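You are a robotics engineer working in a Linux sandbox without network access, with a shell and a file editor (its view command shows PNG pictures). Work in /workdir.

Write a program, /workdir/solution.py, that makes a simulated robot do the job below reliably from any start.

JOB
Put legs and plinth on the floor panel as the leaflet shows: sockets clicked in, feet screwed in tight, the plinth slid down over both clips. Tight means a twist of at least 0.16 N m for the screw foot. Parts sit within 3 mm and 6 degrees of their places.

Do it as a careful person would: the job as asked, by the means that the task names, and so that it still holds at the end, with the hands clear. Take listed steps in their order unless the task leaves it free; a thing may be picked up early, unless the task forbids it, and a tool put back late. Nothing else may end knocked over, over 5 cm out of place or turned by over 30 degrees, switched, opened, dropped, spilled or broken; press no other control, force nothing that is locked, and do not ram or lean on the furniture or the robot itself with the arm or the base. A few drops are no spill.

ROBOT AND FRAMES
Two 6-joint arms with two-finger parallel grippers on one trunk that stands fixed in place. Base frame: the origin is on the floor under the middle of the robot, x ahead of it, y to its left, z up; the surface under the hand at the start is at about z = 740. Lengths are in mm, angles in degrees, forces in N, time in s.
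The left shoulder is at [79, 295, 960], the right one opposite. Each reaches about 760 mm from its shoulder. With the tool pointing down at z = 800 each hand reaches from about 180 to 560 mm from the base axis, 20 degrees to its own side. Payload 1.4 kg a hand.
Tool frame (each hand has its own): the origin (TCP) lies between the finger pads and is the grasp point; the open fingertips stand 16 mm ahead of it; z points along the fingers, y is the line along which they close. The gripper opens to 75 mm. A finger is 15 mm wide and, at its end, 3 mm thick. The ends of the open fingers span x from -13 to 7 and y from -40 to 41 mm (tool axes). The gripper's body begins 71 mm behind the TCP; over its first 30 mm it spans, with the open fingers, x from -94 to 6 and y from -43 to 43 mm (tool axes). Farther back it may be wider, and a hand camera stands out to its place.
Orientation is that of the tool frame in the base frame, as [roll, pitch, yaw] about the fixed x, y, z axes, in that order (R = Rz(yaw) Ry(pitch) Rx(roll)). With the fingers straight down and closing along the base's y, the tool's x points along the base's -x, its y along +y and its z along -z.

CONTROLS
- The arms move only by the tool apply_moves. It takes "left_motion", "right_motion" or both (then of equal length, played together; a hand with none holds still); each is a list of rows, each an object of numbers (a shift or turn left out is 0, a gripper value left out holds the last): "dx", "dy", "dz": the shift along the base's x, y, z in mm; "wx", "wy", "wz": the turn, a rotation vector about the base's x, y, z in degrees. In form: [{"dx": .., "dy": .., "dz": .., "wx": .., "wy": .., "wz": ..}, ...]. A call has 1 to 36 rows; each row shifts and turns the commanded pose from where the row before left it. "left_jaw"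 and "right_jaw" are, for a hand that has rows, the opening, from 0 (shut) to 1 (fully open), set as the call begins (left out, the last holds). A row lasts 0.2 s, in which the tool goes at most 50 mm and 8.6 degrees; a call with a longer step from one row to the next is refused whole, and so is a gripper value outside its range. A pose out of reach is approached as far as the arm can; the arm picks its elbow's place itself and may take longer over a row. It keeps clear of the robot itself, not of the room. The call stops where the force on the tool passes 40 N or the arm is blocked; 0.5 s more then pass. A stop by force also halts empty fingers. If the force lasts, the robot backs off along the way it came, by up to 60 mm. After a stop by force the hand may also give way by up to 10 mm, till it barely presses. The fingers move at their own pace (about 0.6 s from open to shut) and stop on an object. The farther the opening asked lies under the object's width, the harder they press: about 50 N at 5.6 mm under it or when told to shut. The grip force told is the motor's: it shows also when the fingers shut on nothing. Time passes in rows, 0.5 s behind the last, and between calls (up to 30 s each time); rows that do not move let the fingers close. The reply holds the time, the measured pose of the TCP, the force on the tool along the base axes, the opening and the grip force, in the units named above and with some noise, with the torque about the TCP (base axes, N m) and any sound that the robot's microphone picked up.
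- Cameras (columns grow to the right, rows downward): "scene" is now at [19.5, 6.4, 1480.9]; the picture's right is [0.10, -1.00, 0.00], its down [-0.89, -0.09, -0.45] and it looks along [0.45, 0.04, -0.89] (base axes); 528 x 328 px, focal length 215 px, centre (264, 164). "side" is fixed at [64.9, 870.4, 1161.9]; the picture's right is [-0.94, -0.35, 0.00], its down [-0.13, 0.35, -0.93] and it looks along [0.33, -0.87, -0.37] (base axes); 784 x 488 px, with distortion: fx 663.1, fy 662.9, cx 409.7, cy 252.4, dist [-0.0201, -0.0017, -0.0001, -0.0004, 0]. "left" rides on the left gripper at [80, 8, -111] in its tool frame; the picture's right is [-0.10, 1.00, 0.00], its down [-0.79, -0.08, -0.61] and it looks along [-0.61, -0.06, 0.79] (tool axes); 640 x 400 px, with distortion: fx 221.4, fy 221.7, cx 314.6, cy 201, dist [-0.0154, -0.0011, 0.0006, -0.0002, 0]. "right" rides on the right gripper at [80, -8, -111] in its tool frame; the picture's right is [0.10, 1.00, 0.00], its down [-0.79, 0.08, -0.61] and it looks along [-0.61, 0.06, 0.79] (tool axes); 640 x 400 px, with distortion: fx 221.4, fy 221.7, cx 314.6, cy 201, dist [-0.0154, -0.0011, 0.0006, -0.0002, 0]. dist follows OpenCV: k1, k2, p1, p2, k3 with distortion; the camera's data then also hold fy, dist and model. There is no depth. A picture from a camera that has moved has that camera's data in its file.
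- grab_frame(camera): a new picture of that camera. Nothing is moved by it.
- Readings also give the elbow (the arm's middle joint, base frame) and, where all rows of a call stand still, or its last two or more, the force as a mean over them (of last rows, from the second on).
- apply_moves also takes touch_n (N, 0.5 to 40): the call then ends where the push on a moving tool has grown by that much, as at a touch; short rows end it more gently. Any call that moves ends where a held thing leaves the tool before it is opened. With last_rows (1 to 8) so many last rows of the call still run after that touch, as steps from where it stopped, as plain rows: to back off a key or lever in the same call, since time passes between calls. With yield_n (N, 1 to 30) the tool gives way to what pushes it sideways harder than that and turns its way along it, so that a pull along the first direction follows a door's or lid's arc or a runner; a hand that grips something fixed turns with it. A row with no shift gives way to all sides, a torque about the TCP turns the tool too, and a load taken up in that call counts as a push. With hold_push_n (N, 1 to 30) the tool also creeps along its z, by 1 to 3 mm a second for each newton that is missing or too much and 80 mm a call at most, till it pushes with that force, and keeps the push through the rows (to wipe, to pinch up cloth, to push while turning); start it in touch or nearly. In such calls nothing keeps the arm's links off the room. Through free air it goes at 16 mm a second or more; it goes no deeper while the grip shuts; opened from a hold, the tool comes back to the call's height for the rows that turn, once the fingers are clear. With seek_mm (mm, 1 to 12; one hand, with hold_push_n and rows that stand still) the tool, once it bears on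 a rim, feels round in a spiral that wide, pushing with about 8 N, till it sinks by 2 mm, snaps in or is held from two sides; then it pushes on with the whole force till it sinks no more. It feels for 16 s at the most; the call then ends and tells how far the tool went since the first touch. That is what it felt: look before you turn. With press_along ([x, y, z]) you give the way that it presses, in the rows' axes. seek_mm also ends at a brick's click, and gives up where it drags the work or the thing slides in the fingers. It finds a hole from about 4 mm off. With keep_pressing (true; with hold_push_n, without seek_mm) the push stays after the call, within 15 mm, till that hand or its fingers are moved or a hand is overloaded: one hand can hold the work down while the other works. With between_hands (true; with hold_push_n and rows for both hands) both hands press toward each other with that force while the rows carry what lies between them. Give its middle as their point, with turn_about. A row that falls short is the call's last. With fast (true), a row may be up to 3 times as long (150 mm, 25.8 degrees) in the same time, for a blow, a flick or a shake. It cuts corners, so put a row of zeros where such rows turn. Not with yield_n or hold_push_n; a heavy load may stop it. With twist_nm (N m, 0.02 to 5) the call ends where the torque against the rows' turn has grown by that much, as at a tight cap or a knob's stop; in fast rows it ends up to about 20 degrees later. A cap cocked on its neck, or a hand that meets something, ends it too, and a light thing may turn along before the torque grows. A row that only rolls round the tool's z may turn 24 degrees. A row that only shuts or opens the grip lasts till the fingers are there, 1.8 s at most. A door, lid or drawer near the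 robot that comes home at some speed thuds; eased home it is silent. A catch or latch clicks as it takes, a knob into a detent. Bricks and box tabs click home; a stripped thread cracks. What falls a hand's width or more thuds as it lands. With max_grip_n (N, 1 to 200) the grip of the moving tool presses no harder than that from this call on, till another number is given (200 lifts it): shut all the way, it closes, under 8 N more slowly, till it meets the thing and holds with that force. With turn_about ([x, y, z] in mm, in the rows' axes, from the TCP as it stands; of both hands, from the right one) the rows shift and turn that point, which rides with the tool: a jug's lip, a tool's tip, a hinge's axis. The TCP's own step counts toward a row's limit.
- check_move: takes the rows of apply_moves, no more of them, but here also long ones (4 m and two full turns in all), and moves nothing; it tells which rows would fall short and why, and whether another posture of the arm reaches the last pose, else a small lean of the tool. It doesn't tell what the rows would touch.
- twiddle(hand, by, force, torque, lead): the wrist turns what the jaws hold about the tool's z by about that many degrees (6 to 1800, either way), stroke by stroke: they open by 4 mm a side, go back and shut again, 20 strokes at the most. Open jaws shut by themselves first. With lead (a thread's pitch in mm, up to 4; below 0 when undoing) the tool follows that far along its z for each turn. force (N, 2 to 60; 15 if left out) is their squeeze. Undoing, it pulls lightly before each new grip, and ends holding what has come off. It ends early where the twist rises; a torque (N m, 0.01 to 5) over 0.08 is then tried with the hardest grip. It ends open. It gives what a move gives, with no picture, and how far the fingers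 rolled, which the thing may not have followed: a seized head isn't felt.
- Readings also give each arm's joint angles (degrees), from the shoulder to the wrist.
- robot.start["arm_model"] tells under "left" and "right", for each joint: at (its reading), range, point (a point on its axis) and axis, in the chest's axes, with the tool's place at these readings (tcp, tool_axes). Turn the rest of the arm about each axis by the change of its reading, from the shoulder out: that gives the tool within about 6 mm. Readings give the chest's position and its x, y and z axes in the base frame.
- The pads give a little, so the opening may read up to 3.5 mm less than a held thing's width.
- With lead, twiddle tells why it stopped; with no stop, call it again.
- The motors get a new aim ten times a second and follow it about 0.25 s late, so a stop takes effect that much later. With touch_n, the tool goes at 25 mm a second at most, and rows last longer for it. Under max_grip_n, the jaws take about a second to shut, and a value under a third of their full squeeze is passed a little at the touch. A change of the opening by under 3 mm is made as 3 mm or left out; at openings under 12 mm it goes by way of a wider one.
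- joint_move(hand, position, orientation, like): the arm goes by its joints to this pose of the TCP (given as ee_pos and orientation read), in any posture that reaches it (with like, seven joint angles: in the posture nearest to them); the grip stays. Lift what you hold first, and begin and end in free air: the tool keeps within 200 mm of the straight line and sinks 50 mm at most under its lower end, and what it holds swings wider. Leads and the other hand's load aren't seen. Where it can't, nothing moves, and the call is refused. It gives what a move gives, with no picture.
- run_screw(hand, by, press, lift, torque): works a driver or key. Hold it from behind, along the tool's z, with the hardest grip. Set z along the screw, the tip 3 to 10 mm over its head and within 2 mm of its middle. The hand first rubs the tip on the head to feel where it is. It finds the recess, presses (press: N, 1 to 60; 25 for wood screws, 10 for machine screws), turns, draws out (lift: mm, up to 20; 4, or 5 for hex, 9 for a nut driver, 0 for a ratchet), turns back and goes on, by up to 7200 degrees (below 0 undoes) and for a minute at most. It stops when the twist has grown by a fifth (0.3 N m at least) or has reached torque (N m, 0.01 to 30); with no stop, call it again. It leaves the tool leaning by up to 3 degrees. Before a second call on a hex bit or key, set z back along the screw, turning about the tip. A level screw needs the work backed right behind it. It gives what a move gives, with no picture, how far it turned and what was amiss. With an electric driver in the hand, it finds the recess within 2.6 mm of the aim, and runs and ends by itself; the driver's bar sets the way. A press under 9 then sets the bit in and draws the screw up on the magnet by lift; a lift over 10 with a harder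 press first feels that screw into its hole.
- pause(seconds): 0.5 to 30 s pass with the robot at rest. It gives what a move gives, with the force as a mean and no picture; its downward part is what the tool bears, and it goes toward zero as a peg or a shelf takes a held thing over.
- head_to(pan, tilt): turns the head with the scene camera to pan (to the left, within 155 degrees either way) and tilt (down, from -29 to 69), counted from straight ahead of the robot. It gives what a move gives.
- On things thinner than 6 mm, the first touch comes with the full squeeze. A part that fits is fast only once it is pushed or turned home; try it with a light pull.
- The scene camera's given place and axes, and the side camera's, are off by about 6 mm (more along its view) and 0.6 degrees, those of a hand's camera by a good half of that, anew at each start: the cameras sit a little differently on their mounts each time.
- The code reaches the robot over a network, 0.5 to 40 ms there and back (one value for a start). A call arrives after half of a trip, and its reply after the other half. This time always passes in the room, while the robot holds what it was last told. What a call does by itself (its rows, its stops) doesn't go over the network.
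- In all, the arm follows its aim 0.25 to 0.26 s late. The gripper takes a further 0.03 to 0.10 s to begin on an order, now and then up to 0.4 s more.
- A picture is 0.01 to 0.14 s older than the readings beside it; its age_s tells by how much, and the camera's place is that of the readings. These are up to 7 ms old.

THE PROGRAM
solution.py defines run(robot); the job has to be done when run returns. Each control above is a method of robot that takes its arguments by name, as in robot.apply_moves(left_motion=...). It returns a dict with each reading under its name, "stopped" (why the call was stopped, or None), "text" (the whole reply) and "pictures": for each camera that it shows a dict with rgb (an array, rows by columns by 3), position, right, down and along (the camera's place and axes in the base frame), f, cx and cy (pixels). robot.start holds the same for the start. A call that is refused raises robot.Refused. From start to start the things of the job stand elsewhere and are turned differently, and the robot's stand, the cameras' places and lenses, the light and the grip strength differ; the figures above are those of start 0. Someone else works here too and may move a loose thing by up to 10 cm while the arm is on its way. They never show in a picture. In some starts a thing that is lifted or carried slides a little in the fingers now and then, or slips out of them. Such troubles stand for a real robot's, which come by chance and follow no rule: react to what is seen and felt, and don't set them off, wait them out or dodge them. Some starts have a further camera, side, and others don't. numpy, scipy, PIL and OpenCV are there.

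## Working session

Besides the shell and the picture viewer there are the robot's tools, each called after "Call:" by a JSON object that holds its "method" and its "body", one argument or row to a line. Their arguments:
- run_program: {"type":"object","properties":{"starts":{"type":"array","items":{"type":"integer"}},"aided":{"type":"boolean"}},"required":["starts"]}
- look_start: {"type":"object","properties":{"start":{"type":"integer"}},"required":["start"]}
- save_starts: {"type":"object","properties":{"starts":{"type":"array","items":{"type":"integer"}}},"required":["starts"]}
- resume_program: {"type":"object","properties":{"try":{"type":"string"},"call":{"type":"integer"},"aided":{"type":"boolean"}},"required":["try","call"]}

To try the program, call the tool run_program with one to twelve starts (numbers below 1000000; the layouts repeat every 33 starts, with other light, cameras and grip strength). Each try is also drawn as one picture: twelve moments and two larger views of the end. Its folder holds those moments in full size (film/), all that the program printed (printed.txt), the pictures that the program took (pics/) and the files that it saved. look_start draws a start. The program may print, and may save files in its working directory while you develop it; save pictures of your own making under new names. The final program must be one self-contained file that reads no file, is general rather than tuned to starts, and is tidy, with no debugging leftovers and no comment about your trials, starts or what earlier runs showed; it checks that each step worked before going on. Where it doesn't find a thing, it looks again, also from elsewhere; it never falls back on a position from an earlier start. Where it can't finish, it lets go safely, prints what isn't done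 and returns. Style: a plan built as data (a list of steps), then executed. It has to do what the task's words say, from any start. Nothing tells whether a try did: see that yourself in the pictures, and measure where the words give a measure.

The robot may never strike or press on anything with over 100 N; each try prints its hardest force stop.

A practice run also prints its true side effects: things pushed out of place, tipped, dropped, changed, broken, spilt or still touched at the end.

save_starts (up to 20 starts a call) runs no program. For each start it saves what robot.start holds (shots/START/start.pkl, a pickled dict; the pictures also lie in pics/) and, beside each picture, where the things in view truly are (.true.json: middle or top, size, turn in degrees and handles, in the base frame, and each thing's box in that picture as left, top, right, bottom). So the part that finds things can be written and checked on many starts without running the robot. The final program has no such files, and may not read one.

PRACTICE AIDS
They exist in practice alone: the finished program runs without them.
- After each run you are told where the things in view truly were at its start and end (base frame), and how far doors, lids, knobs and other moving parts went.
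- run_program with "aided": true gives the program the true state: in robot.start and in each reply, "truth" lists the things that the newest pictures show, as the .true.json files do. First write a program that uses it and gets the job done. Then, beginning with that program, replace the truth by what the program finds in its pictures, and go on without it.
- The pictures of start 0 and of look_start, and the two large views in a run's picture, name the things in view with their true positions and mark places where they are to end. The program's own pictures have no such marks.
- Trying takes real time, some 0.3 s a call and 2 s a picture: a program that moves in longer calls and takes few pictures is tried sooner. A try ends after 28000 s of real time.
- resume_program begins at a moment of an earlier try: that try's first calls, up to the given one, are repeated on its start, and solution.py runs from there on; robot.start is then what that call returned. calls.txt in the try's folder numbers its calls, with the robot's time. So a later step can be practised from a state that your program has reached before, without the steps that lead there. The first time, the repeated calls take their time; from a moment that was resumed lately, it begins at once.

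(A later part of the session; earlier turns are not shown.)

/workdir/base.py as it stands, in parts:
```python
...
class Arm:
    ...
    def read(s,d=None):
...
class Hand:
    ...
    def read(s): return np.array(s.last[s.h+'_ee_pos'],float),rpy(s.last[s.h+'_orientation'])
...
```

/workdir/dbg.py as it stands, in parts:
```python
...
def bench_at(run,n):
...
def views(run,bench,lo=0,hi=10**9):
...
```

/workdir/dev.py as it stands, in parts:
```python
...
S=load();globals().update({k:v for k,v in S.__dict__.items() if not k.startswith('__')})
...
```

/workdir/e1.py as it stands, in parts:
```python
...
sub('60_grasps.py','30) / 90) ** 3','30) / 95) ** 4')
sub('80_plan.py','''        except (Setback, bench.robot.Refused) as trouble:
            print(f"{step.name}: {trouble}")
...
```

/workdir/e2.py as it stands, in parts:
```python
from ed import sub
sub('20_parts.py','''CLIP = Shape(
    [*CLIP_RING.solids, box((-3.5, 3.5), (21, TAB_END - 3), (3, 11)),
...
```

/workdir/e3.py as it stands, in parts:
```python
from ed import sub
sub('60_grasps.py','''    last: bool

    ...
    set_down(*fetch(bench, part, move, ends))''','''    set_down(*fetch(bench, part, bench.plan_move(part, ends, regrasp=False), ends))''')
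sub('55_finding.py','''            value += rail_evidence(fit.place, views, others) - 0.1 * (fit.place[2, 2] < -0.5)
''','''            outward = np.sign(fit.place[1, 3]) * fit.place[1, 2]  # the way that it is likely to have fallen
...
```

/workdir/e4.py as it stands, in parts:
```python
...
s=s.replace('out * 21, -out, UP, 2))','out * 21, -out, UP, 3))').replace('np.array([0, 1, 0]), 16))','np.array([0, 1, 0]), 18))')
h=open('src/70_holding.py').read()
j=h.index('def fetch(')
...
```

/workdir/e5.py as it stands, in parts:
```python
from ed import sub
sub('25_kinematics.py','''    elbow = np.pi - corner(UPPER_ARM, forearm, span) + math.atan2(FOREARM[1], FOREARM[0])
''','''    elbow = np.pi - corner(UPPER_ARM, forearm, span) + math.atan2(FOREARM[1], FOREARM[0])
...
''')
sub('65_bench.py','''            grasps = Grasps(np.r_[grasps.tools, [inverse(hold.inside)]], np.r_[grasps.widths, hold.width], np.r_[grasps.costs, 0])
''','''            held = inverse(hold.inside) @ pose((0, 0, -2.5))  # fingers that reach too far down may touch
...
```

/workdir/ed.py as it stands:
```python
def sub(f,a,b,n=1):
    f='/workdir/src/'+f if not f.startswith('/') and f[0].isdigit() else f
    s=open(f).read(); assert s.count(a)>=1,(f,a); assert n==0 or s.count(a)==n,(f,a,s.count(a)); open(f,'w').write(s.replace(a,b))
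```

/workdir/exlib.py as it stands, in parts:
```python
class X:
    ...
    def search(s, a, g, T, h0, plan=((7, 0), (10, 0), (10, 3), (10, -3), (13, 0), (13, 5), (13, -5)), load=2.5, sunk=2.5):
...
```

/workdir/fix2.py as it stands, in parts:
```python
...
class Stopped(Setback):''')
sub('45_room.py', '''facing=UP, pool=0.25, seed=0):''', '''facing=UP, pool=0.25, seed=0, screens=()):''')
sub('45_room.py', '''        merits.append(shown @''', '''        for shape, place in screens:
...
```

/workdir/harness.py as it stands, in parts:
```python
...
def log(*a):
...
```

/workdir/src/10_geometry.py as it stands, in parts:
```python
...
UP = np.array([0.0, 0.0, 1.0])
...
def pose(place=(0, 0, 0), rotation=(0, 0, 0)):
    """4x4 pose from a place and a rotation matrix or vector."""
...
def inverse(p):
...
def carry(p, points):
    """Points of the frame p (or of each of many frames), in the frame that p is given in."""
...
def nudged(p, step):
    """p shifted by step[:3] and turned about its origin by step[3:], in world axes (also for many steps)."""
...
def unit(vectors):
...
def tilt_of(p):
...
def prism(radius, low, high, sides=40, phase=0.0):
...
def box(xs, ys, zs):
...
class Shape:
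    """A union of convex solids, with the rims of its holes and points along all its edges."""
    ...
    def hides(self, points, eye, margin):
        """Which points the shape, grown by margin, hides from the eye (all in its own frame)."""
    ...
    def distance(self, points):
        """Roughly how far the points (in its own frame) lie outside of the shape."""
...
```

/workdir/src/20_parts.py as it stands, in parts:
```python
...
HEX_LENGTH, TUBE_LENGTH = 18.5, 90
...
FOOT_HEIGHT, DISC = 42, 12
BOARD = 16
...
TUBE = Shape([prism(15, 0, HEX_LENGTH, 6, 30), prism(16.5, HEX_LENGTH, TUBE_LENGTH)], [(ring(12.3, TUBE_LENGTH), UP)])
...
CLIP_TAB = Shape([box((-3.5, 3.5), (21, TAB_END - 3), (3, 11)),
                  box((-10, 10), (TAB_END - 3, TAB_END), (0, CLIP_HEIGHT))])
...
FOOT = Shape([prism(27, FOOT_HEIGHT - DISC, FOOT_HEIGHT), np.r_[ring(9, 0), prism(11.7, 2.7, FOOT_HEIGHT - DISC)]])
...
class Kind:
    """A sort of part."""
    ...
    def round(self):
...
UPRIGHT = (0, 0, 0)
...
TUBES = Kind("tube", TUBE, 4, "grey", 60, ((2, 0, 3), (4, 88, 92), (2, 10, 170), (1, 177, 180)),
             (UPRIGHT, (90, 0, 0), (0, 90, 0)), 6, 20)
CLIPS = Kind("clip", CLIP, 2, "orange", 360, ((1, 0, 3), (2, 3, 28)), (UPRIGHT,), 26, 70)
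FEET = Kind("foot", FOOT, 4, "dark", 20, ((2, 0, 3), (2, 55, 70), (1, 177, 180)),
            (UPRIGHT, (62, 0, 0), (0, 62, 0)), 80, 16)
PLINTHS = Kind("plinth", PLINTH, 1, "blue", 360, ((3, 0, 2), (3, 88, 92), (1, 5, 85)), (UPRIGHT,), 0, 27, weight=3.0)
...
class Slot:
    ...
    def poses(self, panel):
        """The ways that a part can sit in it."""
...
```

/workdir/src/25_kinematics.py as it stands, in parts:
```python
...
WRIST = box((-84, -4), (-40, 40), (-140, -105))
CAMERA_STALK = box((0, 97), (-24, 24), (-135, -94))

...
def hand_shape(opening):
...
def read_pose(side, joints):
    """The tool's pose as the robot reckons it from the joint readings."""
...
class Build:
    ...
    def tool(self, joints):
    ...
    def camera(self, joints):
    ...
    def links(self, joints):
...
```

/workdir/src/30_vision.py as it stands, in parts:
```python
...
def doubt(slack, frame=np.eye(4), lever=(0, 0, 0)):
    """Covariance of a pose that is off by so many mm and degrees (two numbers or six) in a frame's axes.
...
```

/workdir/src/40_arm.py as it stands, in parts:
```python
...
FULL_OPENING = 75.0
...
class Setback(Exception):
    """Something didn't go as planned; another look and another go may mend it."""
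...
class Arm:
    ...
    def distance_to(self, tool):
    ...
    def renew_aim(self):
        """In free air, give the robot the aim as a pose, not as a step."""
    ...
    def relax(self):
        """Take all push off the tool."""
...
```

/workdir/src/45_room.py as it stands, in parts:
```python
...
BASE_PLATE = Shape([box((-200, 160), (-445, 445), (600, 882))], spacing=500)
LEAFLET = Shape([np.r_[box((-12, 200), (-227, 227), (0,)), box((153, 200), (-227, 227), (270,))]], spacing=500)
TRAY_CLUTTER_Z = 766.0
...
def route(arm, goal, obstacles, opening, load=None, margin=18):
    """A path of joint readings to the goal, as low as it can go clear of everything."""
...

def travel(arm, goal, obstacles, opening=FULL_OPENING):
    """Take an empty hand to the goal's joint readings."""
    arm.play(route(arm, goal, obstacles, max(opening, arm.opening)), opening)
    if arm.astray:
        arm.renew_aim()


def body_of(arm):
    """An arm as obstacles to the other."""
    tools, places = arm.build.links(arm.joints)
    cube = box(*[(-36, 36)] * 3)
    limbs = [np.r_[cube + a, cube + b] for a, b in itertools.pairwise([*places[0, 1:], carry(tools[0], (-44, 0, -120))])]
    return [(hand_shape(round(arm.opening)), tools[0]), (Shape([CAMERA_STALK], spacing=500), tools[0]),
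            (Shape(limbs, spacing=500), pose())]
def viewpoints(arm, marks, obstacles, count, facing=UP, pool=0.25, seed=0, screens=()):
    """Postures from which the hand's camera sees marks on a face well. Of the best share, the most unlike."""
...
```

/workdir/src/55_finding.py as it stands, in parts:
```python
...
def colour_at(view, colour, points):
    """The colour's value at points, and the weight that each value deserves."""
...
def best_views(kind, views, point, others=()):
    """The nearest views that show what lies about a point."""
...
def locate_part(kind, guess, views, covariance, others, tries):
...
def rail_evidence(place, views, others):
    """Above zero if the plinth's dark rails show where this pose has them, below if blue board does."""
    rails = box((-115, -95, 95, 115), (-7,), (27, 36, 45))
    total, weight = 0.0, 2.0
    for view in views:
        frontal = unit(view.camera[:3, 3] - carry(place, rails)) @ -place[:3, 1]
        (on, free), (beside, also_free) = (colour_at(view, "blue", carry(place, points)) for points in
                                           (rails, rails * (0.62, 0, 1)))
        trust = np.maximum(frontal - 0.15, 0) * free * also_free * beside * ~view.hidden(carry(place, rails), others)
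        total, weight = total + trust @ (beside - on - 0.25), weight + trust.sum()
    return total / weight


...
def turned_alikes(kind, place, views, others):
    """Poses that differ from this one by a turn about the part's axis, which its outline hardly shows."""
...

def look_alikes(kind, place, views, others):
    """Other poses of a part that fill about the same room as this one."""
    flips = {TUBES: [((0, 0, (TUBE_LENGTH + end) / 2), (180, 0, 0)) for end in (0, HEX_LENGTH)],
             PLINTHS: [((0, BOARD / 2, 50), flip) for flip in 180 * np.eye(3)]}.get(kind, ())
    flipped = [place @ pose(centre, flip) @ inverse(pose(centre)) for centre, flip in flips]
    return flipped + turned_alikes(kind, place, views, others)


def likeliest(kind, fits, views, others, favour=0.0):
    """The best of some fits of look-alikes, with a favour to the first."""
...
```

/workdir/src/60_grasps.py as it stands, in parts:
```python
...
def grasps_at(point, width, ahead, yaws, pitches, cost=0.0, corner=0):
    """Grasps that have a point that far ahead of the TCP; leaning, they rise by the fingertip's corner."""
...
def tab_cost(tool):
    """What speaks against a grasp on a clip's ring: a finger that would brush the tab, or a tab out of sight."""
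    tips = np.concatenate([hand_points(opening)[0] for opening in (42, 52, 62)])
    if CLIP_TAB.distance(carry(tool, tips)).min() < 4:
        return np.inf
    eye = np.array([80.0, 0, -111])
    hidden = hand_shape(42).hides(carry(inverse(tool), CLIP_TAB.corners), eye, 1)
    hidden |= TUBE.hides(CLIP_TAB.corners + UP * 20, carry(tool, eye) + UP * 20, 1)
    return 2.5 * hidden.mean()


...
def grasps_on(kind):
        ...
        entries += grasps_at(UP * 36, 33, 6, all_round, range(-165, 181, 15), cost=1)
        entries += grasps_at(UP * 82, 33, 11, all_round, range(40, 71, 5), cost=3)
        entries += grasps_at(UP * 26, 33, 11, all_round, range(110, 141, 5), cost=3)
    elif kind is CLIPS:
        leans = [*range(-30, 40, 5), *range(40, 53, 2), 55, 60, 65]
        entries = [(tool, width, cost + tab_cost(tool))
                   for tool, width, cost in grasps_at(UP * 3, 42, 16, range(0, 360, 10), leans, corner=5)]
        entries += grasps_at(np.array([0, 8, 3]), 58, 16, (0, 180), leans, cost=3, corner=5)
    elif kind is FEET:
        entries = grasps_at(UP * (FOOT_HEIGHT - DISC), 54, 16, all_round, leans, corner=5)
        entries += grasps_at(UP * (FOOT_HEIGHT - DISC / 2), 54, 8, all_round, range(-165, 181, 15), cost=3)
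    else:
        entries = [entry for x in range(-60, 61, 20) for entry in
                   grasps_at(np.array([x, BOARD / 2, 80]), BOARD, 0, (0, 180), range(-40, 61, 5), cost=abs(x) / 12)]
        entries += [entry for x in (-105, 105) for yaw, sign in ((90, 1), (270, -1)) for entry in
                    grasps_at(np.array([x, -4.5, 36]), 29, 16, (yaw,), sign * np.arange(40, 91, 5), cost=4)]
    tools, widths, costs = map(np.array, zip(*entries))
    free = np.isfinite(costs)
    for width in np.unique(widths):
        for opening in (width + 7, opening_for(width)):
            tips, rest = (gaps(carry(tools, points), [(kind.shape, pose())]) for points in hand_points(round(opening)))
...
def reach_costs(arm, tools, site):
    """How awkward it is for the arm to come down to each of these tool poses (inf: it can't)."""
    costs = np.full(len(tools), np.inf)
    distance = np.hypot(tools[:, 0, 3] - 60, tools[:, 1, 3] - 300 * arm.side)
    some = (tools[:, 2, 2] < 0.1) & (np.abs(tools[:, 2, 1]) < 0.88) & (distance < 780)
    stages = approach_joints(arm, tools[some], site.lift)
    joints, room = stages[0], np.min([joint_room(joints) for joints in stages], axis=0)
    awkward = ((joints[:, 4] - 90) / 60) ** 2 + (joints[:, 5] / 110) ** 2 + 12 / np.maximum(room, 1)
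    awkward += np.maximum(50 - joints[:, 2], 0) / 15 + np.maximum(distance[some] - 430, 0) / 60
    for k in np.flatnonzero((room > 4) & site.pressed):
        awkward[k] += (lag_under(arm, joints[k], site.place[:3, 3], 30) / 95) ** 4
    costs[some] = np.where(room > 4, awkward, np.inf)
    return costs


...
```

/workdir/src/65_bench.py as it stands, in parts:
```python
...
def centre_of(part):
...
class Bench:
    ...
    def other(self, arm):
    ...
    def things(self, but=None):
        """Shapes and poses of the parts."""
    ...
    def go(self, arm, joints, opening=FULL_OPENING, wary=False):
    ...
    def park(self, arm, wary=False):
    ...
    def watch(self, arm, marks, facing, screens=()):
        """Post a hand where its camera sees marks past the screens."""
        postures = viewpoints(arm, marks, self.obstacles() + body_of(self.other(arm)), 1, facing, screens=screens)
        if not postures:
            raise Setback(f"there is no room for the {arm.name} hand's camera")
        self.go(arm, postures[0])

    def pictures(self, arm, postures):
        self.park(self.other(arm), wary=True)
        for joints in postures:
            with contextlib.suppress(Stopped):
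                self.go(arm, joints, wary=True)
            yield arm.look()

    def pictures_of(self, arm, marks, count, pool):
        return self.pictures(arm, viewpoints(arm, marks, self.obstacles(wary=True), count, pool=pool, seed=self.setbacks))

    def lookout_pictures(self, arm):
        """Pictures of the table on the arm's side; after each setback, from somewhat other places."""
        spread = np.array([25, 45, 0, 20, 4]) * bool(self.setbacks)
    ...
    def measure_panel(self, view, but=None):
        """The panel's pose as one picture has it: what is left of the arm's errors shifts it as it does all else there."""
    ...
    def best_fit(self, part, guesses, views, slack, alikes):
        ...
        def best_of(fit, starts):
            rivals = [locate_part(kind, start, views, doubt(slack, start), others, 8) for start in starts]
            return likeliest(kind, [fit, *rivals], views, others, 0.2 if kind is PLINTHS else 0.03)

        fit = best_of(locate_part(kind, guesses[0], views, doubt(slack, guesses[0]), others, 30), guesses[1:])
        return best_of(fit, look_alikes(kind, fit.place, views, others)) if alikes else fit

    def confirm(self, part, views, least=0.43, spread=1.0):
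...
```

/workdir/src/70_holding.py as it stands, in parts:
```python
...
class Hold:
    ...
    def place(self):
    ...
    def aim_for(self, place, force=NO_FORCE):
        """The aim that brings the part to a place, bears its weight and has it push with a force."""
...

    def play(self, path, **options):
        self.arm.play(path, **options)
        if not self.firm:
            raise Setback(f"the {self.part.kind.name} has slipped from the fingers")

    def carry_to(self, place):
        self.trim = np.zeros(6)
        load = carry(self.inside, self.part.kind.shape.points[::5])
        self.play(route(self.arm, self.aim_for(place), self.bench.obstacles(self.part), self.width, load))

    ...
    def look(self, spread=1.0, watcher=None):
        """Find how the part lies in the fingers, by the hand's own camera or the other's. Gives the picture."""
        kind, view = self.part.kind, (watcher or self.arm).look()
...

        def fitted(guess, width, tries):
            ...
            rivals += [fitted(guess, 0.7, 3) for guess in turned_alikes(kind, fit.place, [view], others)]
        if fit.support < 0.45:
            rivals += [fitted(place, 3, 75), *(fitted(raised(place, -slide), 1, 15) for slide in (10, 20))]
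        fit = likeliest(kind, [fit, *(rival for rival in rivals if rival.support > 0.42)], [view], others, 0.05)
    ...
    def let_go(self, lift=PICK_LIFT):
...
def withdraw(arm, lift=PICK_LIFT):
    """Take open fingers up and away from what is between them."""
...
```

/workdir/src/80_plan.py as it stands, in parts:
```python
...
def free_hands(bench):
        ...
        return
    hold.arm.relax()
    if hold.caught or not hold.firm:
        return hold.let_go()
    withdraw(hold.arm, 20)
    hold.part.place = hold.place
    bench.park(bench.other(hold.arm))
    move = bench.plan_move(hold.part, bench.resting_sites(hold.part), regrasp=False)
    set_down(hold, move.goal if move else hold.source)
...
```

```bash
cd /workdir; python3 - <<'E'
from ed import sub
# --- robot body, other arm, following routes
sub('45_room.py','''LEAFLET = Shape(''','''ROBOT_BODY = Shape([*BASE_PLATE.solids, *(prism(62, 882, 985, 12) + (60, y, 0) for y in (-300, 300))], spacing=500)
LEAFLET = Shape(''')
sub('45_room.py','''def travel(arm, goal, obstacles, opening=FULL_OPENING):
    """Take an empty hand to the goal's joint readings."""
    arm.play(route(arm, goal, obstacles, max(opening, arm.opening)), opening)
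    if arm.astray:
        arm.renew_aim()


def body_of(arm):
    """An arm as obstacles to the other."""
    tools, places = arm.build.links(arm.joints)
    cube = box(*[(-36, 36)] * 3)
    limbs = [np.r_[cube + a, cube + b] for a, b in itertools.pairwise([*places[0, 1:], carry(tools[0], (-44, 0, -120))])]
''','''def follow(arm, path, opening=None):
    """Go along a route through free air. Held up on the way, the arm backs off along it."""
    try:
        arm.play(path, opening)
    except Stopped:
        reached = np.abs(path - arm.joints).max(1).argmin()
        if arm.reply["stopped"] or "would meet" in arm.reply["text"] or arm.distance_to(arm.build.tool(path[-1])) > 30:
            if reached and "left the tool" not in arm.reply["text"]:
                arm.play(path[max(reached - 3, 0):reached][::-1])
            raise
        arm.aim = path[-1]  # it has only cut a corner at the end of its reach


def travel(arm, goal, obstacles, opening=FULL_OPENING):
    """Take an empty hand to the goal's joint readings."""
    follow(arm, route(arm, goal, obstacles, max(opening, arm.opening)), opening)
    if arm.astray:
        arm.renew_aim()


def body_of(arm, elbow_room=110):
    """An arm as obstacles to the other."""
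    tools, places = arm.build.links(arm.joints)
    centres = [*places[0], carry(tools[0], (-44, 0, -120))]
    balls = [np.r_[prism(radius, -radius / 2, radius / 2, 8), prism(radius / 2, -radius, radius, 4)] + centre
             for radius, centre in zip((60, elbow_room, 45, 45, 45), centres)]
    limbs = [np.r_[a, b] for a, b in itertools.pairwise(balls)]
''')
sub('60_grasps.py','''    for k in np.flatnonzero((room > 4) & site.pressed):''','''    awkward += np.maximum(45 - ROBOT_BODY.distance(carry(read_pose(arm.side, joints), CAMERA)), 0) / 2
    for k in np.flatnonzero((room > 4) & site.pressed):''')
sub('25_kinematics.py','''CAMERA_STALK = box((0, 97), (-24, 24), (-135, -94))''','''CAMERA, CAMERA_STALK = np.array([80.0, 0, -111]), box((0, 97), (-24, 24), (-135, -94))''')
sub('60_grasps.py','''    eye = np.array([80.0, 0, -111])
    hidden = hand_shape(42).hides(carry(inverse(tool), CLIP_TAB.corners), eye, 1)
    hidden |= TUBE.hides(CLIP_TAB.corners + UP * 20, carry(tool, eye) + UP * 20, 1)''','''    hidden = hand_shape(42).hides(carry(inverse(tool), CLIP_TAB.corners), CAMERA, 1)
    hidden |= TUBE.hides(CLIP_TAB.corners + UP * 20, carry(tool, CAMERA) + UP * 20, 1)''')
sub('65_bench.py','''        """Post a hand where its camera sees marks past the screens."""
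        postures = viewpoints(arm, marks, self.obstacles() + body_of(self.other(arm)), 1, facing, screens=screens)
        if not postures:
            raise Setback(f"there is no room for the {arm.name} hand's camera")
        self.go(arm, postures[0])
''','''        """Post a hand where its camera sees marks past the screens; if it is held up, farther from the other arm."""
        for elbow_room in (110, 150, 190):
            obstacles = self.obstacles() + body_of(self.other(arm), elbow_room)
            for joints in viewpoints(arm, marks, obstacles, 1, facing, screens=screens):
                with contextlib.suppress(Stopped):
                    return self.go(arm, joints)
        raise Setback(f"there is no room for the {arm.name} hand's camera")
''')
sub('70_holding.py','''        self.play(route(self.arm, self.aim_for(place), self.bench.obstacles(self.part), self.width, load))''',
'''        follow(self.arm, route(self.arm, self.aim_for(place), self.bench.obstacles(self.part), self.width, load))
        self.check_grip()''')
sub('70_holding.py','''    def play(self, path, **options):
        self.arm.play(path, **options)
        if not self.firm:
            raise Setback(f"the {self.part.kind.name} has slipped from the fingers")
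''','''    def check_grip(self):
        if not self.firm:
            raise Setback(f"the {self.part.kind.name} has slipped from the fingers")

    def play(self, path, **options):
        self.arm.play(path, **options)
        self.check_grip()
''')
sub('80_plan.py','''    hold.arm.relax()
    if hold.caught or not hold.firm:
        return hold.let_go()
    withdraw(hold.arm, 20)
    hold.part.place = hold.place
    bench.park(bench.other(hold.arm))
''','''    with contextlib.suppress(Stopped):
        hold.arm.relax()
    hold.part.place = hold.place
    bench.park(bench.other(hold.arm))
    if hold.caught or not hold.firm:
        return hold.let_go()
    withdraw(hold.arm, 20)
    hold.part.place = hold.place
''')
# --- feet upside down
sub('20_parts.py','''FEET = Kind("foot", FOOT, 4, "dark", 20, ((2, 0, 3), (2, 55, 70), (1, 177, 180)),
            (UPRIGHT, (62, 0, 0), (0, 62, 0)), 80, 16)''','''FEET = Kind("foot", FOOT, 4, "dark", 20, ((3, 0, 3), (3, 55, 70), (1, 5, 175), (1, 177, 180)),
            (UPRIGHT, (62, 0, 0), (0, 62, 0), (98, 0, 0), (0, 98, 0)), 80, 16)''')
sub('60_grasps.py','''        entries += grasps_at(UP * (FOOT_HEIGHT - DISC / 2), 54, 8, all_round, range(-165, 181, 15), cost=3)
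''','''        entries += grasps_at(UP * (FOOT_HEIGHT - DISC / 2), 54, 8, all_round, range(-165, 181, 15), cost=3)
        entries += grasps_at(UP * 12, 23, 10, all_round, range(120, 241, 5), cost=3)
''')
sub('55_finding.py','''def look_alikes(kind, place, views, others):
    """Other poses of a part that fill about the same room as this one."""
    flips = {TUBES: [((0, 0, (TUBE_LENGTH + end) / 2), (180, 0, 0)) for end in (0, HEX_LENGTH)],
             PLINTHS: [((0, BOARD / 2, 50), flip) for flip in 180 * np.eye(3)]}.get(kind, ())
    flipped = [place @ pose(centre, flip) @ inverse(pose(centre)) for centre, flip in flips]
    return flipped + turned_alikes(kind, place, views, others)
''','''def flipped_alikes(kind, place):
    """Poses in which a part is the other way round, and fills about the same room."""
    flips = {TUBES: [((0, 0, (TUBE_LENGTH + end) / 2), (180, 0, 0)) for end in (0, HEX_LENGTH)],
             FEET: [((0, 0, FOOT_HEIGHT - DISC / 2), (180, 0, 0))],
             PLINTHS: [((0, BOARD / 2, 50), flip) for flip in 180 * np.eye(3)]}.get(kind, ())
    return [place @ pose(centre, flip) @ inverse(pose(centre)) for centre, flip in flips]


def look_alikes(kind, place, views, others):
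    return flipped_alikes(kind, place) + turned_alikes(kind, place, views, others)


def way_round(place, views, others):
    """A plinth's pose, flipped if its rails clearly show that it is the other way round."""
    places = [place, *flipped_alikes(PLINTHS, place)]
    return max(places, key=lambda other: rail_evidence(other, views, others) + 0.12 * (other is place)
               + 0.02 * (other[:3, 2] @ place[:3, 2]))
''')
sub('65_bench.py','''            return likeliest(kind, [fit, *rivals], views, others, 0.2 if kind is PLINTHS else 0.03)

        fit = best_of(locate_part(kind, guesses[0], views, doubt(slack, guesses[0]), others, 30), guesses[1:])
        return best_of(fit, look_alikes(kind, fit.place, views, others)) if alikes else fit
''','''            return likeliest(kind, [fit, *rivals], views, others, 0.03)

        fit = best_of(locate_part(kind, guesses[0], views, doubt(slack, guesses[0]), others, 30), guesses[1:])
        if alikes and kind is PLINTHS:
            return best_of(fit, [way_round(fit.place, views, others)])
        return best_of(fit, look_alikes(kind, fit.place, views, others)) if alikes else fit
''')
sub('70_holding.py','''        if fit.support < 0.45:
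''','''        if kind is FEET:
            rivals += [fitted(guess, 0.7, 3) for guess in flipped_alikes(kind, fit.place)]
        if fit.support < 0.45:
''')
E
grep -n "rests\|stands" src/*.py | grep -v "^src/20"; sed -n '/^def carry/,/^$/p;/^def prism/,/^$/p' src/10_geometry.py; cat dev.py | head -30
```

```text
src/50_calibration.py:17:    """Logarithm of the blue value, in which the white panel stands out most from wood."""
src/50_calibration.py:55:    """The pose of the leaflet, which stands behind the panel, in the head camera's picture."""
src/55_finding.py:119:    shares, least, greatest = np.array(kind.rests, float).T
src/65_bench.py:289:        turns = [turn(stand) for stand in kind.stands]
src/65_bench.py:309:        """The first hop on a part's best way to one of the ends; with regrasp, also by way of rests."""
def carry(p, points):
    """Points of the frame p (or of each of many frames), in the frame that p is given in."""
    origin = p[:3, 3] if p.ndim == 2 else p[..., None, :3, 3]
    return np.asarray(points, float) @ np.swapaxes(p[..., :3, :3], -1, -2) + origin

def prism(radius, low, high, sides=40, phase=0.0):
    return np.r_[ring(radius, low, sides, phase), ring(radius, high, sides, phase)]

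import glob,pickle,sys,json,time,warnings
def load(upto='99'):
    g={'__name__':'sol'};import types;m=types.ModuleType('sol');sys.modules['sol']=m
    for f in sorted(glob.glob('/workdir/src/*.py')):
        if f.split('/')[-1][:2]<=upto: exec(compile(open(f).read(),f,'exec'),m.__dict__)
    return m
S=load();globals().update({k:v for k,v in S.__dict__.items() if not k.startswith('__')})
import numpy as np,cv2
np.set_printoptions(precision=2,suppress=True,linewidth=170)
from mos import mos
def draw(v,items,scale=3,pad=25,others=(),gamma=.7,size=None):
    uv=np.concatenate([v.project(carry(T,s.points[v.open_edges(s,T,others)])) for s,T in items])
    if len(uv)==0: return np.zeros((50,50,3),np.uint8)
    a=np.maximum(uv.min(0)-pad,0).astype(int);b=(uv.max(0)+pad).astype(int)
    im=(255*(v.image[a[1]:b[1],a[0]:b[0],::-1]/255)**gamma).clip(0,255).astype(np.uint8)
    if size: scale=size/max(im.shape[:2])
    im=cv2.resize(im,None,fx=scale,fy=scale,interpolation=cv2.INTER_CUBIC)
    for p in ((uv-a+.5)*scale-.5): cv2.circle(im,(int(round(p[0])),int(round(p[1]))),1 if scale>2 else 0,(0,0,255),-1)
    return np.ascontiguousarray(im[::-1,::-1]) if v.image.shape[1]==640 else im
def picture(run,n,cam):
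    d=json.load(open(f'/workdir/runs/{run}/pics/{n:03d}_{cam}.json'));d['rgb']=cv2.imread(f'/workdir/runs/{run}/pics/{n:03d}_{cam}.png')[...,::-1];return d
def load_run(run):
    import tr
    st=pickle.load(open(f'/workdir/runs/{run}/state.pkl','rb'))
    arms=[Arm.__new__(Arm),Arm.__new__(Arm)]
    for k,(a,n,s) in enumerate(zip(arms,('left','right'),(1,-1))):
        a.name,a.side=n,s;a.build=Build(s,st['mounts'][k],np.resize(np.r_[np.split(st['values'][:-3],2)[k],0,0,0,0],21))
    V=[]
    N=[n for n,c in piclist(run) if c in('left','right')]
    if len(N)>len(st['views']): N=N[-len(st['views']):] if st['views'] else []
```

```bash
cd /workdir; python3 - <<'E'
from ed import sub
sub('65_bench.py','''            return best_of(fit, [way_round(fit.place, views, others)])
''','''            place = way_round(fit.place, views, others)
            return locate_part(kind, place, views, doubt(slack, place), others, 8)
''')
sub('55_finding.py','''    rails = box((-115, -95, 95, 115), (-7,), (27, 36, 45))
    total, weight = 0.0, 2.0
    for view in views:
        frontal = unit(view.camera[:3, 3] - carry(place, rails)) @ -place[:3, 1]
        (on, free), (beside, also_free) = (colour_at(view, "blue", carry(place, points)) for points in
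                                           (rails, rails * (0.62, 0, 1)))
        trust = np.maximum(frontal - 0.15, 0) * free * also_free * beside * ~view.hidden(carry(place, rails), others)
        total, weight = total + trust @ (beside - on - 0.25), weight + trust.sum()
    return total / weight
''','''    marks = box((-115, -95, 95, 115), (-7,), (27, 36, 45))
    rails = np.stack([carry(place, marks + (shift, 0, 0)) for shift in (-5, 0, 5)])
    total, weight = 0.0, 2.0
    for view in views:
        frontal = unit(view.camera[:3, 3] - rails[1]) @ -place[:3, 1]
        (board, free), (dark, _) = colour_at(view, "blue", rails), colour_at(view, "dark", rails)
        beside = np.multiply(*colour_at(view, "blue", carry(place, marks * (0.62, 0, 1))))
        trust = np.maximum(frontal - 0.15, 0) * free * beside * ~view.hidden(rails[1], others)
        rail = dark * (1 - board)
        total, weight = total + (trust * (0.75 * rail - 0.25 * board)).sum(1), weight + (trust * (rail + board)).sum(1)
    return np.max(total / weight)
''')
E
cat > z1.py <<'E'
from dbg import *
import re
for d in sorted(glob.glob('runs/05[03]*_start*')):
    run=d.split('/')[1]; L=open(d+'/log.txt').read()
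    # survey
    n=int(re.search(r'survey #(\d+)',L).group(1)); b=bench_at(run,n); part=[p for p in b.loose if p.kind is S.PLINTHS][0]; oth=b.things(part)
    vs=S.best_views(S.PLINTHS,list(views(run,b,0,n).values()),S.centre_of(part),oth)
    ev=lambda T,vs,oth: np.array([S.rail_evidence(p,vs,oth) for p in [T,*S.flipped_alikes(S.PLINTHS,T)]]).round(2)
    out=[run,'t%.0f'%S.tilt_of(part.place),ev(part.place,vs,oth)]
    k=L.rfind('== put in the plinth'); m=re.search(r'sight #(\d+).*e\[(.*?)\]',L[k:])
    if m:
        n=int(m.group(1)); b=bench_at(run,n); part=[p for p in b.loose if p.kind is S.PLINTHS][0]; oth=b.things(part)
        v=list(views(run,b,n-1,n).values())[-1]; seat=b.plinth_slot.poses(b.measure_panel(v))[0]
        T=S.nudged(seat,np.array(m.group(2).split(),float)); out+=[m.group(2).split()[2],ev(T,[v],oth)]
    print(*out)
E
python3 z1.py
```

```text
050_start12 t0 [ 0.62 -0.18 -0.02 -0.15] 48.5 [ 0.42  0.   -0.19  0.  ]
050_start14 t0 [ 0.65 -0.18 -0.07 -0.18] 48.2 [ 0.38  0.   -0.19  0.  ]
050_start16 t90 [ 0.35  0.   -0.23  0.  ] 48.3 [ 0.43  0.   -0.18  0.  ]
050_start18 t0 [ 0.4  -0.11  0.37  0.01] 43.1 [ 0.55  0.   -0.2   0.  ]
050_start3 t0 [ 0.67 -0.1  -0.07 -0.01] 36.2 [ 0.31  0.   -0.2   0.  ]
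050_start4 t90 [ 0.18  0.   -0.2   0.  ] 48.3 [ 0.27  0.   -0.18  0.  ]
050_start53 t90 [ 0.   -0.22  0.   -0.23] 41.8 [ 0.41  0.   -0.21  0.  ]
053_start21 t93 [ 0.35  0.   -0.23  0.  ] 44.6 [ 0.46  0.   -0.21  0.  ]
053_start22 t0 [ 0.69 -0.02 -0.06  0.  ]
053_start25 t1 [ 0.65 -0.07  0.12  0.  ] 43.3 [ 0.55  0.   -0.21  0.  ]
053_start26 t0 [ 0.58 -0.19 -0.01 -0.15] 48.2 [ 0.56  0.   -0.21  0.  ]
053_start27 t0 [0.69 0.   0.09 0.  ] 50.5 [ 0.52  0.   -0.19  0.  ]
053_start28 t0 [ 0.33 -0.16  0.08 -0.09] 34.9 [-0.07  0.   -0.18  0.  ]
053_start29 t0 [ 0.64 -0.18 -0.03 -0.13] 45.7 [ 0.39  0.   -0.18  0.  ]
```

```bash
cd /workdir && wc -l src/*.py && cat mk.sh && cat harness.py && cat ov.py 2>/dev/null | head -20
```

```text
    13 src/00_head.py
   150 src/10_geometry.py
   121 src/20_parts.py
   143 src/25_kinematics.py
   158 src/30_vision.py
   133 src/40_arm.py
   146 src/45_room.py
   129 src/50_calibration.py
   277 src/55_finding.py
   181 src/60_grasps.py
   318 src/65_bench.py
   193 src/70_holding.py
   149 src/72_scooping.py
    44 src/73_fetching.py
   192 src/75_fitting.py
   118 src/78_screwing.py
   118 src/80_plan.py
  2583 total
#!/bin/bash
cd /workdir; (for f in src/*.py; do cat $f; echo; echo; done; cat harness.py "$@") > solution.py; python3 -m py_compile solution.py
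import os, pickle, threading, time, traceback, sys, io
np.set_printoptions(precision=1, suppress=True, linewidth=200)
def watchdog(sec):
    t = threading.Timer(sec, lambda: os._exit(3)); t.daemon = True; t.start()
LOGF = []
def log(*a):
    if not LOGF: LOGF.append(open('log.txt', 'w'))
    print(*a, file=LOGF[0], flush=True)
class Spy:
    """counts calls; keeps truth"""
    def __init__(s, r): s.r = r; s.start = r.start; s.Refused = r.Refused; s.n = 0; s.pic = 0; s.t = 0; s.truth = list(r.start.get('truth') or []); s.calls = open('trace.txt', 'w')
    def __getattr__(s, k):
        f = getattr(s.r, k)
        def g(**a):
            try: d = f(**a)
            except s.Refused as e: s.n += 1; log('REFUSED', k, e); raise
            s.n += 1; s.t = d.get('time', s.t)
            if d.get('truth'): s.truth = d['truth']
            h = 'left' if 'left_motion' in a else 'right'
            if k == 'apply_moves':
                print(s.n, s.t, h[0], len(a[h + '_motion']), {x: round(y, 2) for x, y in a.items() if 'motion' not in x} or '', d[h + '_ee_pos'], 'F', d[h + '_force'], 'T', d[h + '_torque'], 'o', d[h + '_opening'], d.get('heard') or '', d['stopped'] or '', file=s.calls, flush=True)
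            if d.get('stopped') or d.get('heard'): log(f'   !! #{s.n}', d.get('stopped'), d.get('heard'))
            if 'out of reach' in d.get('text', ''): log(f'   !! #{s.n}', [l for l in d['text'].split('\n') if 'reach' in l][0][:300])
            return d
        return g
G = globals(); SPY = []; DEPTH = [0]; VIEWS = []
NAMED = ['SOCKETS', 'TUBES', 'CLIPS', 'FEET', 'PLINTHS', 'BUMP']
CLASSES = ['Bench', 'Arm', 'Build', 'Part', 'Slot', 'Hold']
class P(pickle.Pickler):
    def persistent_id(s, o):
        if isinstance(o, Spy): return 'robot'
        if isinstance(o, (Kind, Shape)): return [n for n in NAMED if G[n] is o][0]
        if isinstance(o, type) and o.__name__ in CLASSES: return o.__name__
class U(pickle.Unpickler):
    def persistent_load(s, n): return SPY[0] if n == 'robot' else G[n]
def checkpoint(bench):
    for a in bench.arms: a.reply = {k: v for k, v in a.reply.items() if k != 'pictures'}
    P(open(f'cp{SPY[0].n}.pkl', 'wb')).dump(bench)
def brief(x):
    if isinstance(x, np.ndarray) and x.shape == (4, 4): return f'<{x[:3, 3].round(1)} y{heading(x[:, 0]):.0f} t{tilt_of(x):.0f}>'
    if isinstance(x, Part): return f'{x.kind.name}{brief(x.place)}'
    if isinstance(x, (Slot, Arm)): return x.name
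    if isinstance(x, Move):
        if x.scoop: return f'Scoop({x.cost:.1f} {x.arm.name} swing {x.scoop.swing} edge {x.scoop.edge.round()} {turn_of(x.scoop.grasp @ DOWN).round()})'
        return f'Move({x.cost:.1f} {x.arm.name} w{x.width:.0f} at goal {turn_of(x.goal @ x.grasp @ DOWN).round()} {brief(x.goal)} {"last" if x.last else "rest"})'
    if isinstance(x, Fit): return f'Fit({x.support:.2f} n{x.seen:.0f})'
    if isinstance(x, Stroke): return f'Stroke({x.arm.name} {x.pitch} {x.first} {x.last})'
    if isinstance(x, (tuple, list)): return ' '.join(map(brief, x[:3])) if len(x) < 4 else ''
    if isinstance(x, (bool, np.bool_)) or x is None: return str(x)
    if isinstance(x, (float, int)): return f'{x:.1f}'
    return ''
def truth_near(kind, place):
    c = [t for t in SPY[0].truth if t['name'].endswith(kind.name)]
    if not c: return ''
    m = carry(place, kind.middle); t = min(c, key=lambda t: np.linalg.norm(np.array(t['centre']) - m))
    return f'TRUE d{(m - t["centre"]).round()} y{t["yaw"]:.0f} t{t["tilt"]}'
def trace(owner, name, post=None, pre=False):
    f = owner[name] if isinstance(owner, dict) else getattr(owner, name)
    def g(*a, **k):
        ind = ' ' * DEPTH[0]; t = time.time()
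        if pre: log(f'{ind}{name}(', *filter(None, map(brief, a)), f') #{SPY[0].n}'); DEPTH[0] += 1
        try: r = f(*a, **k)
        finally: DEPTH[0] -= pre
        if post: log(f'{ind}{name} #{SPY[0].n}', post(r, *a), *([f'({time.time() - t:.0f}s)'] if time.time() - t > 6 else []))
        return r
    if isinstance(owner, dict): owner[name] = g
    else: setattr(owner, name, g)
FITS = []
_locate = locate
def locate(shape, guess, *a, **k):
    f = _locate(shape, guess, *a, **k); FITS.append((shape, f, step_to(guess, f.place))); return f
def fits():
    s = ' '.join(f'{"" if sh in [k.shape for k in KINDS] else "P"}{f.support:.2f}/{f.seen:.0f}{d.round().astype(int)}'.replace('  ', ' ').replace('[ ', '[') for sh, f, d in FITS[-4:]); FITS.clear(); return s
_look = Arm.look
def look(arm):
    v = _look(arm); VIEWS.append((arm.name, SPY[0].n, v.joints, v.opening)); return v
Arm.look = look
def state(h, seat): return f'e{step_to(seat, h.place).round(1)} F{h.arm.force}'
for n in ('put_in', 'hang_plinth', 'tighten', 'draw_panel_near', 'put_aside', 'free_hands', 'set_down', 'scoop_up', 'shove'): trace(G, n, pre=True)
trace(G, 'choose_part', lambda r, *a: brief(r[:2]))
trace(G, 'choose_stroke', lambda r, *a: brief(r))
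trace(G, 'take', lambda h, b, p, m: f'o{h.arm.opening} e{step_to(p.place @ m.grasp, h.arm.tool).round(1)} tool {turn_of(h.arm.tool @ DOWN).round()}')
trace(G, 'plan_scoop', lambda r, *a: brief(r))
trace(G, 'lift_off', lambda r, h, *a: fits() + ' ' + truth_near(h.part.kind, h.place))
trace(G, 'work_down', lambda r, h, seat, *a: f'{r} ' + state(h, seat))
trace(G, 'click_in', lambda r, h, slot, seat: f'{r}')
trace(Hold, 'stir', lambda r, h, place, f, sw: f'{np.linalg.norm(sw[0]):.0f} ' + state(h, place))
trace(Hold, 'sight', lambda seat, h, *a: fits() + ' ' + state(h, seat))
trace(Stroke, 'spin', lambda r, s, foot, sink: f'o{s.arm.opening} F{s.arm.force} T{s.arm.torque[2]:.2f}')
trace(Stroke, 'pull', lambda r, s, foot: f'{r} yaw {s.yaw:.0f} F{s.arm.force} T{s.arm.torque[2]:.2f}')
trace(Bench, 'confirm', lambda r, b, p, *a: f'{r} {brief(p)} {fits()} ' + truth_near(p.kind, p.place))
trace(Bench, 'sits', lambda r, b, s, v, panel, l: f'{r} {s.name} {fits()} ' + truth_near(s.kind, s.nearest(panel, s.part.place)))
trace(Bench, 'plan_move', lambda r, b, p, *a: brief(r))
trace(Bench, 'calibrate', lambda r, b: brief(b.panel))
trace(Bench, 'survey', lambda r, b: f'panel {brief(b.panel)} missing {[(k.name, n) for k, n in b.missing().items()]}' + ''.join('\n      ' + brief(p) for p in b.loose))
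_Step = Step
def Step(name, done, do):
    def do2():
        log(f'== {name} #{SPY[0].n} t={SPY[0].t} real={time.time() - T0:.0f}'); checkpoint(BENCH[0])
        if any(name.startswith(s) for s in STOP_AT) or time.time() - T0 > LIMIT or BENCH[0].setbacks >= MAXSET: raise KeyboardInterrupt
        try: do()
        except Setback as e: log('SETBACK', e); raise
        except Exception: log('CRASH', traceback.format_exc()); raise
    return _Step(name, done, do2)
_Bench = Bench; BENCH = []; T0 = time.time(); RESUME = None; STOP_AT = (); LIMIT = 4200; MAXSET = 8
_run = run
def run(robot):
    watchdog(9000); SPY.append(Spy(robot)); spy = SPY[0]
    def make(_):
        if RESUME:
            G['Bench'] = _Bench; BENCH.append(U(open(f'/workdir/runs/{RESUME[0]}/cp{RESUME[1]}.pkl', 'rb')).load()); spy.n = RESUME[1]
        else: G['Bench'] = _Bench; BENCH.append(_Bench(spy))
        return BENCH[0]
    G['Bench'] = make
    try: _run(spy)
    except KeyboardInterrupt: pass
    except Exception: log(traceback.format_exc()); print('CRASH', traceback.format_exc()[-300:])
    log(f'END #{spy.n} t={spy.t} real={time.time() - T0:.0f}')
    pickle.dump(dict(views=VIEWS, errors=[a.build.errors for a in BENCH[0].arms], mounts=[a.build.stated_mount for a in BENCH[0].arms], white=[a.white for a in BENCH[0].arms]), open('views.pkl', 'wb'))
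RESUME=('050_start3',304); STOP_AT=('put in clip','make room for clip')
```

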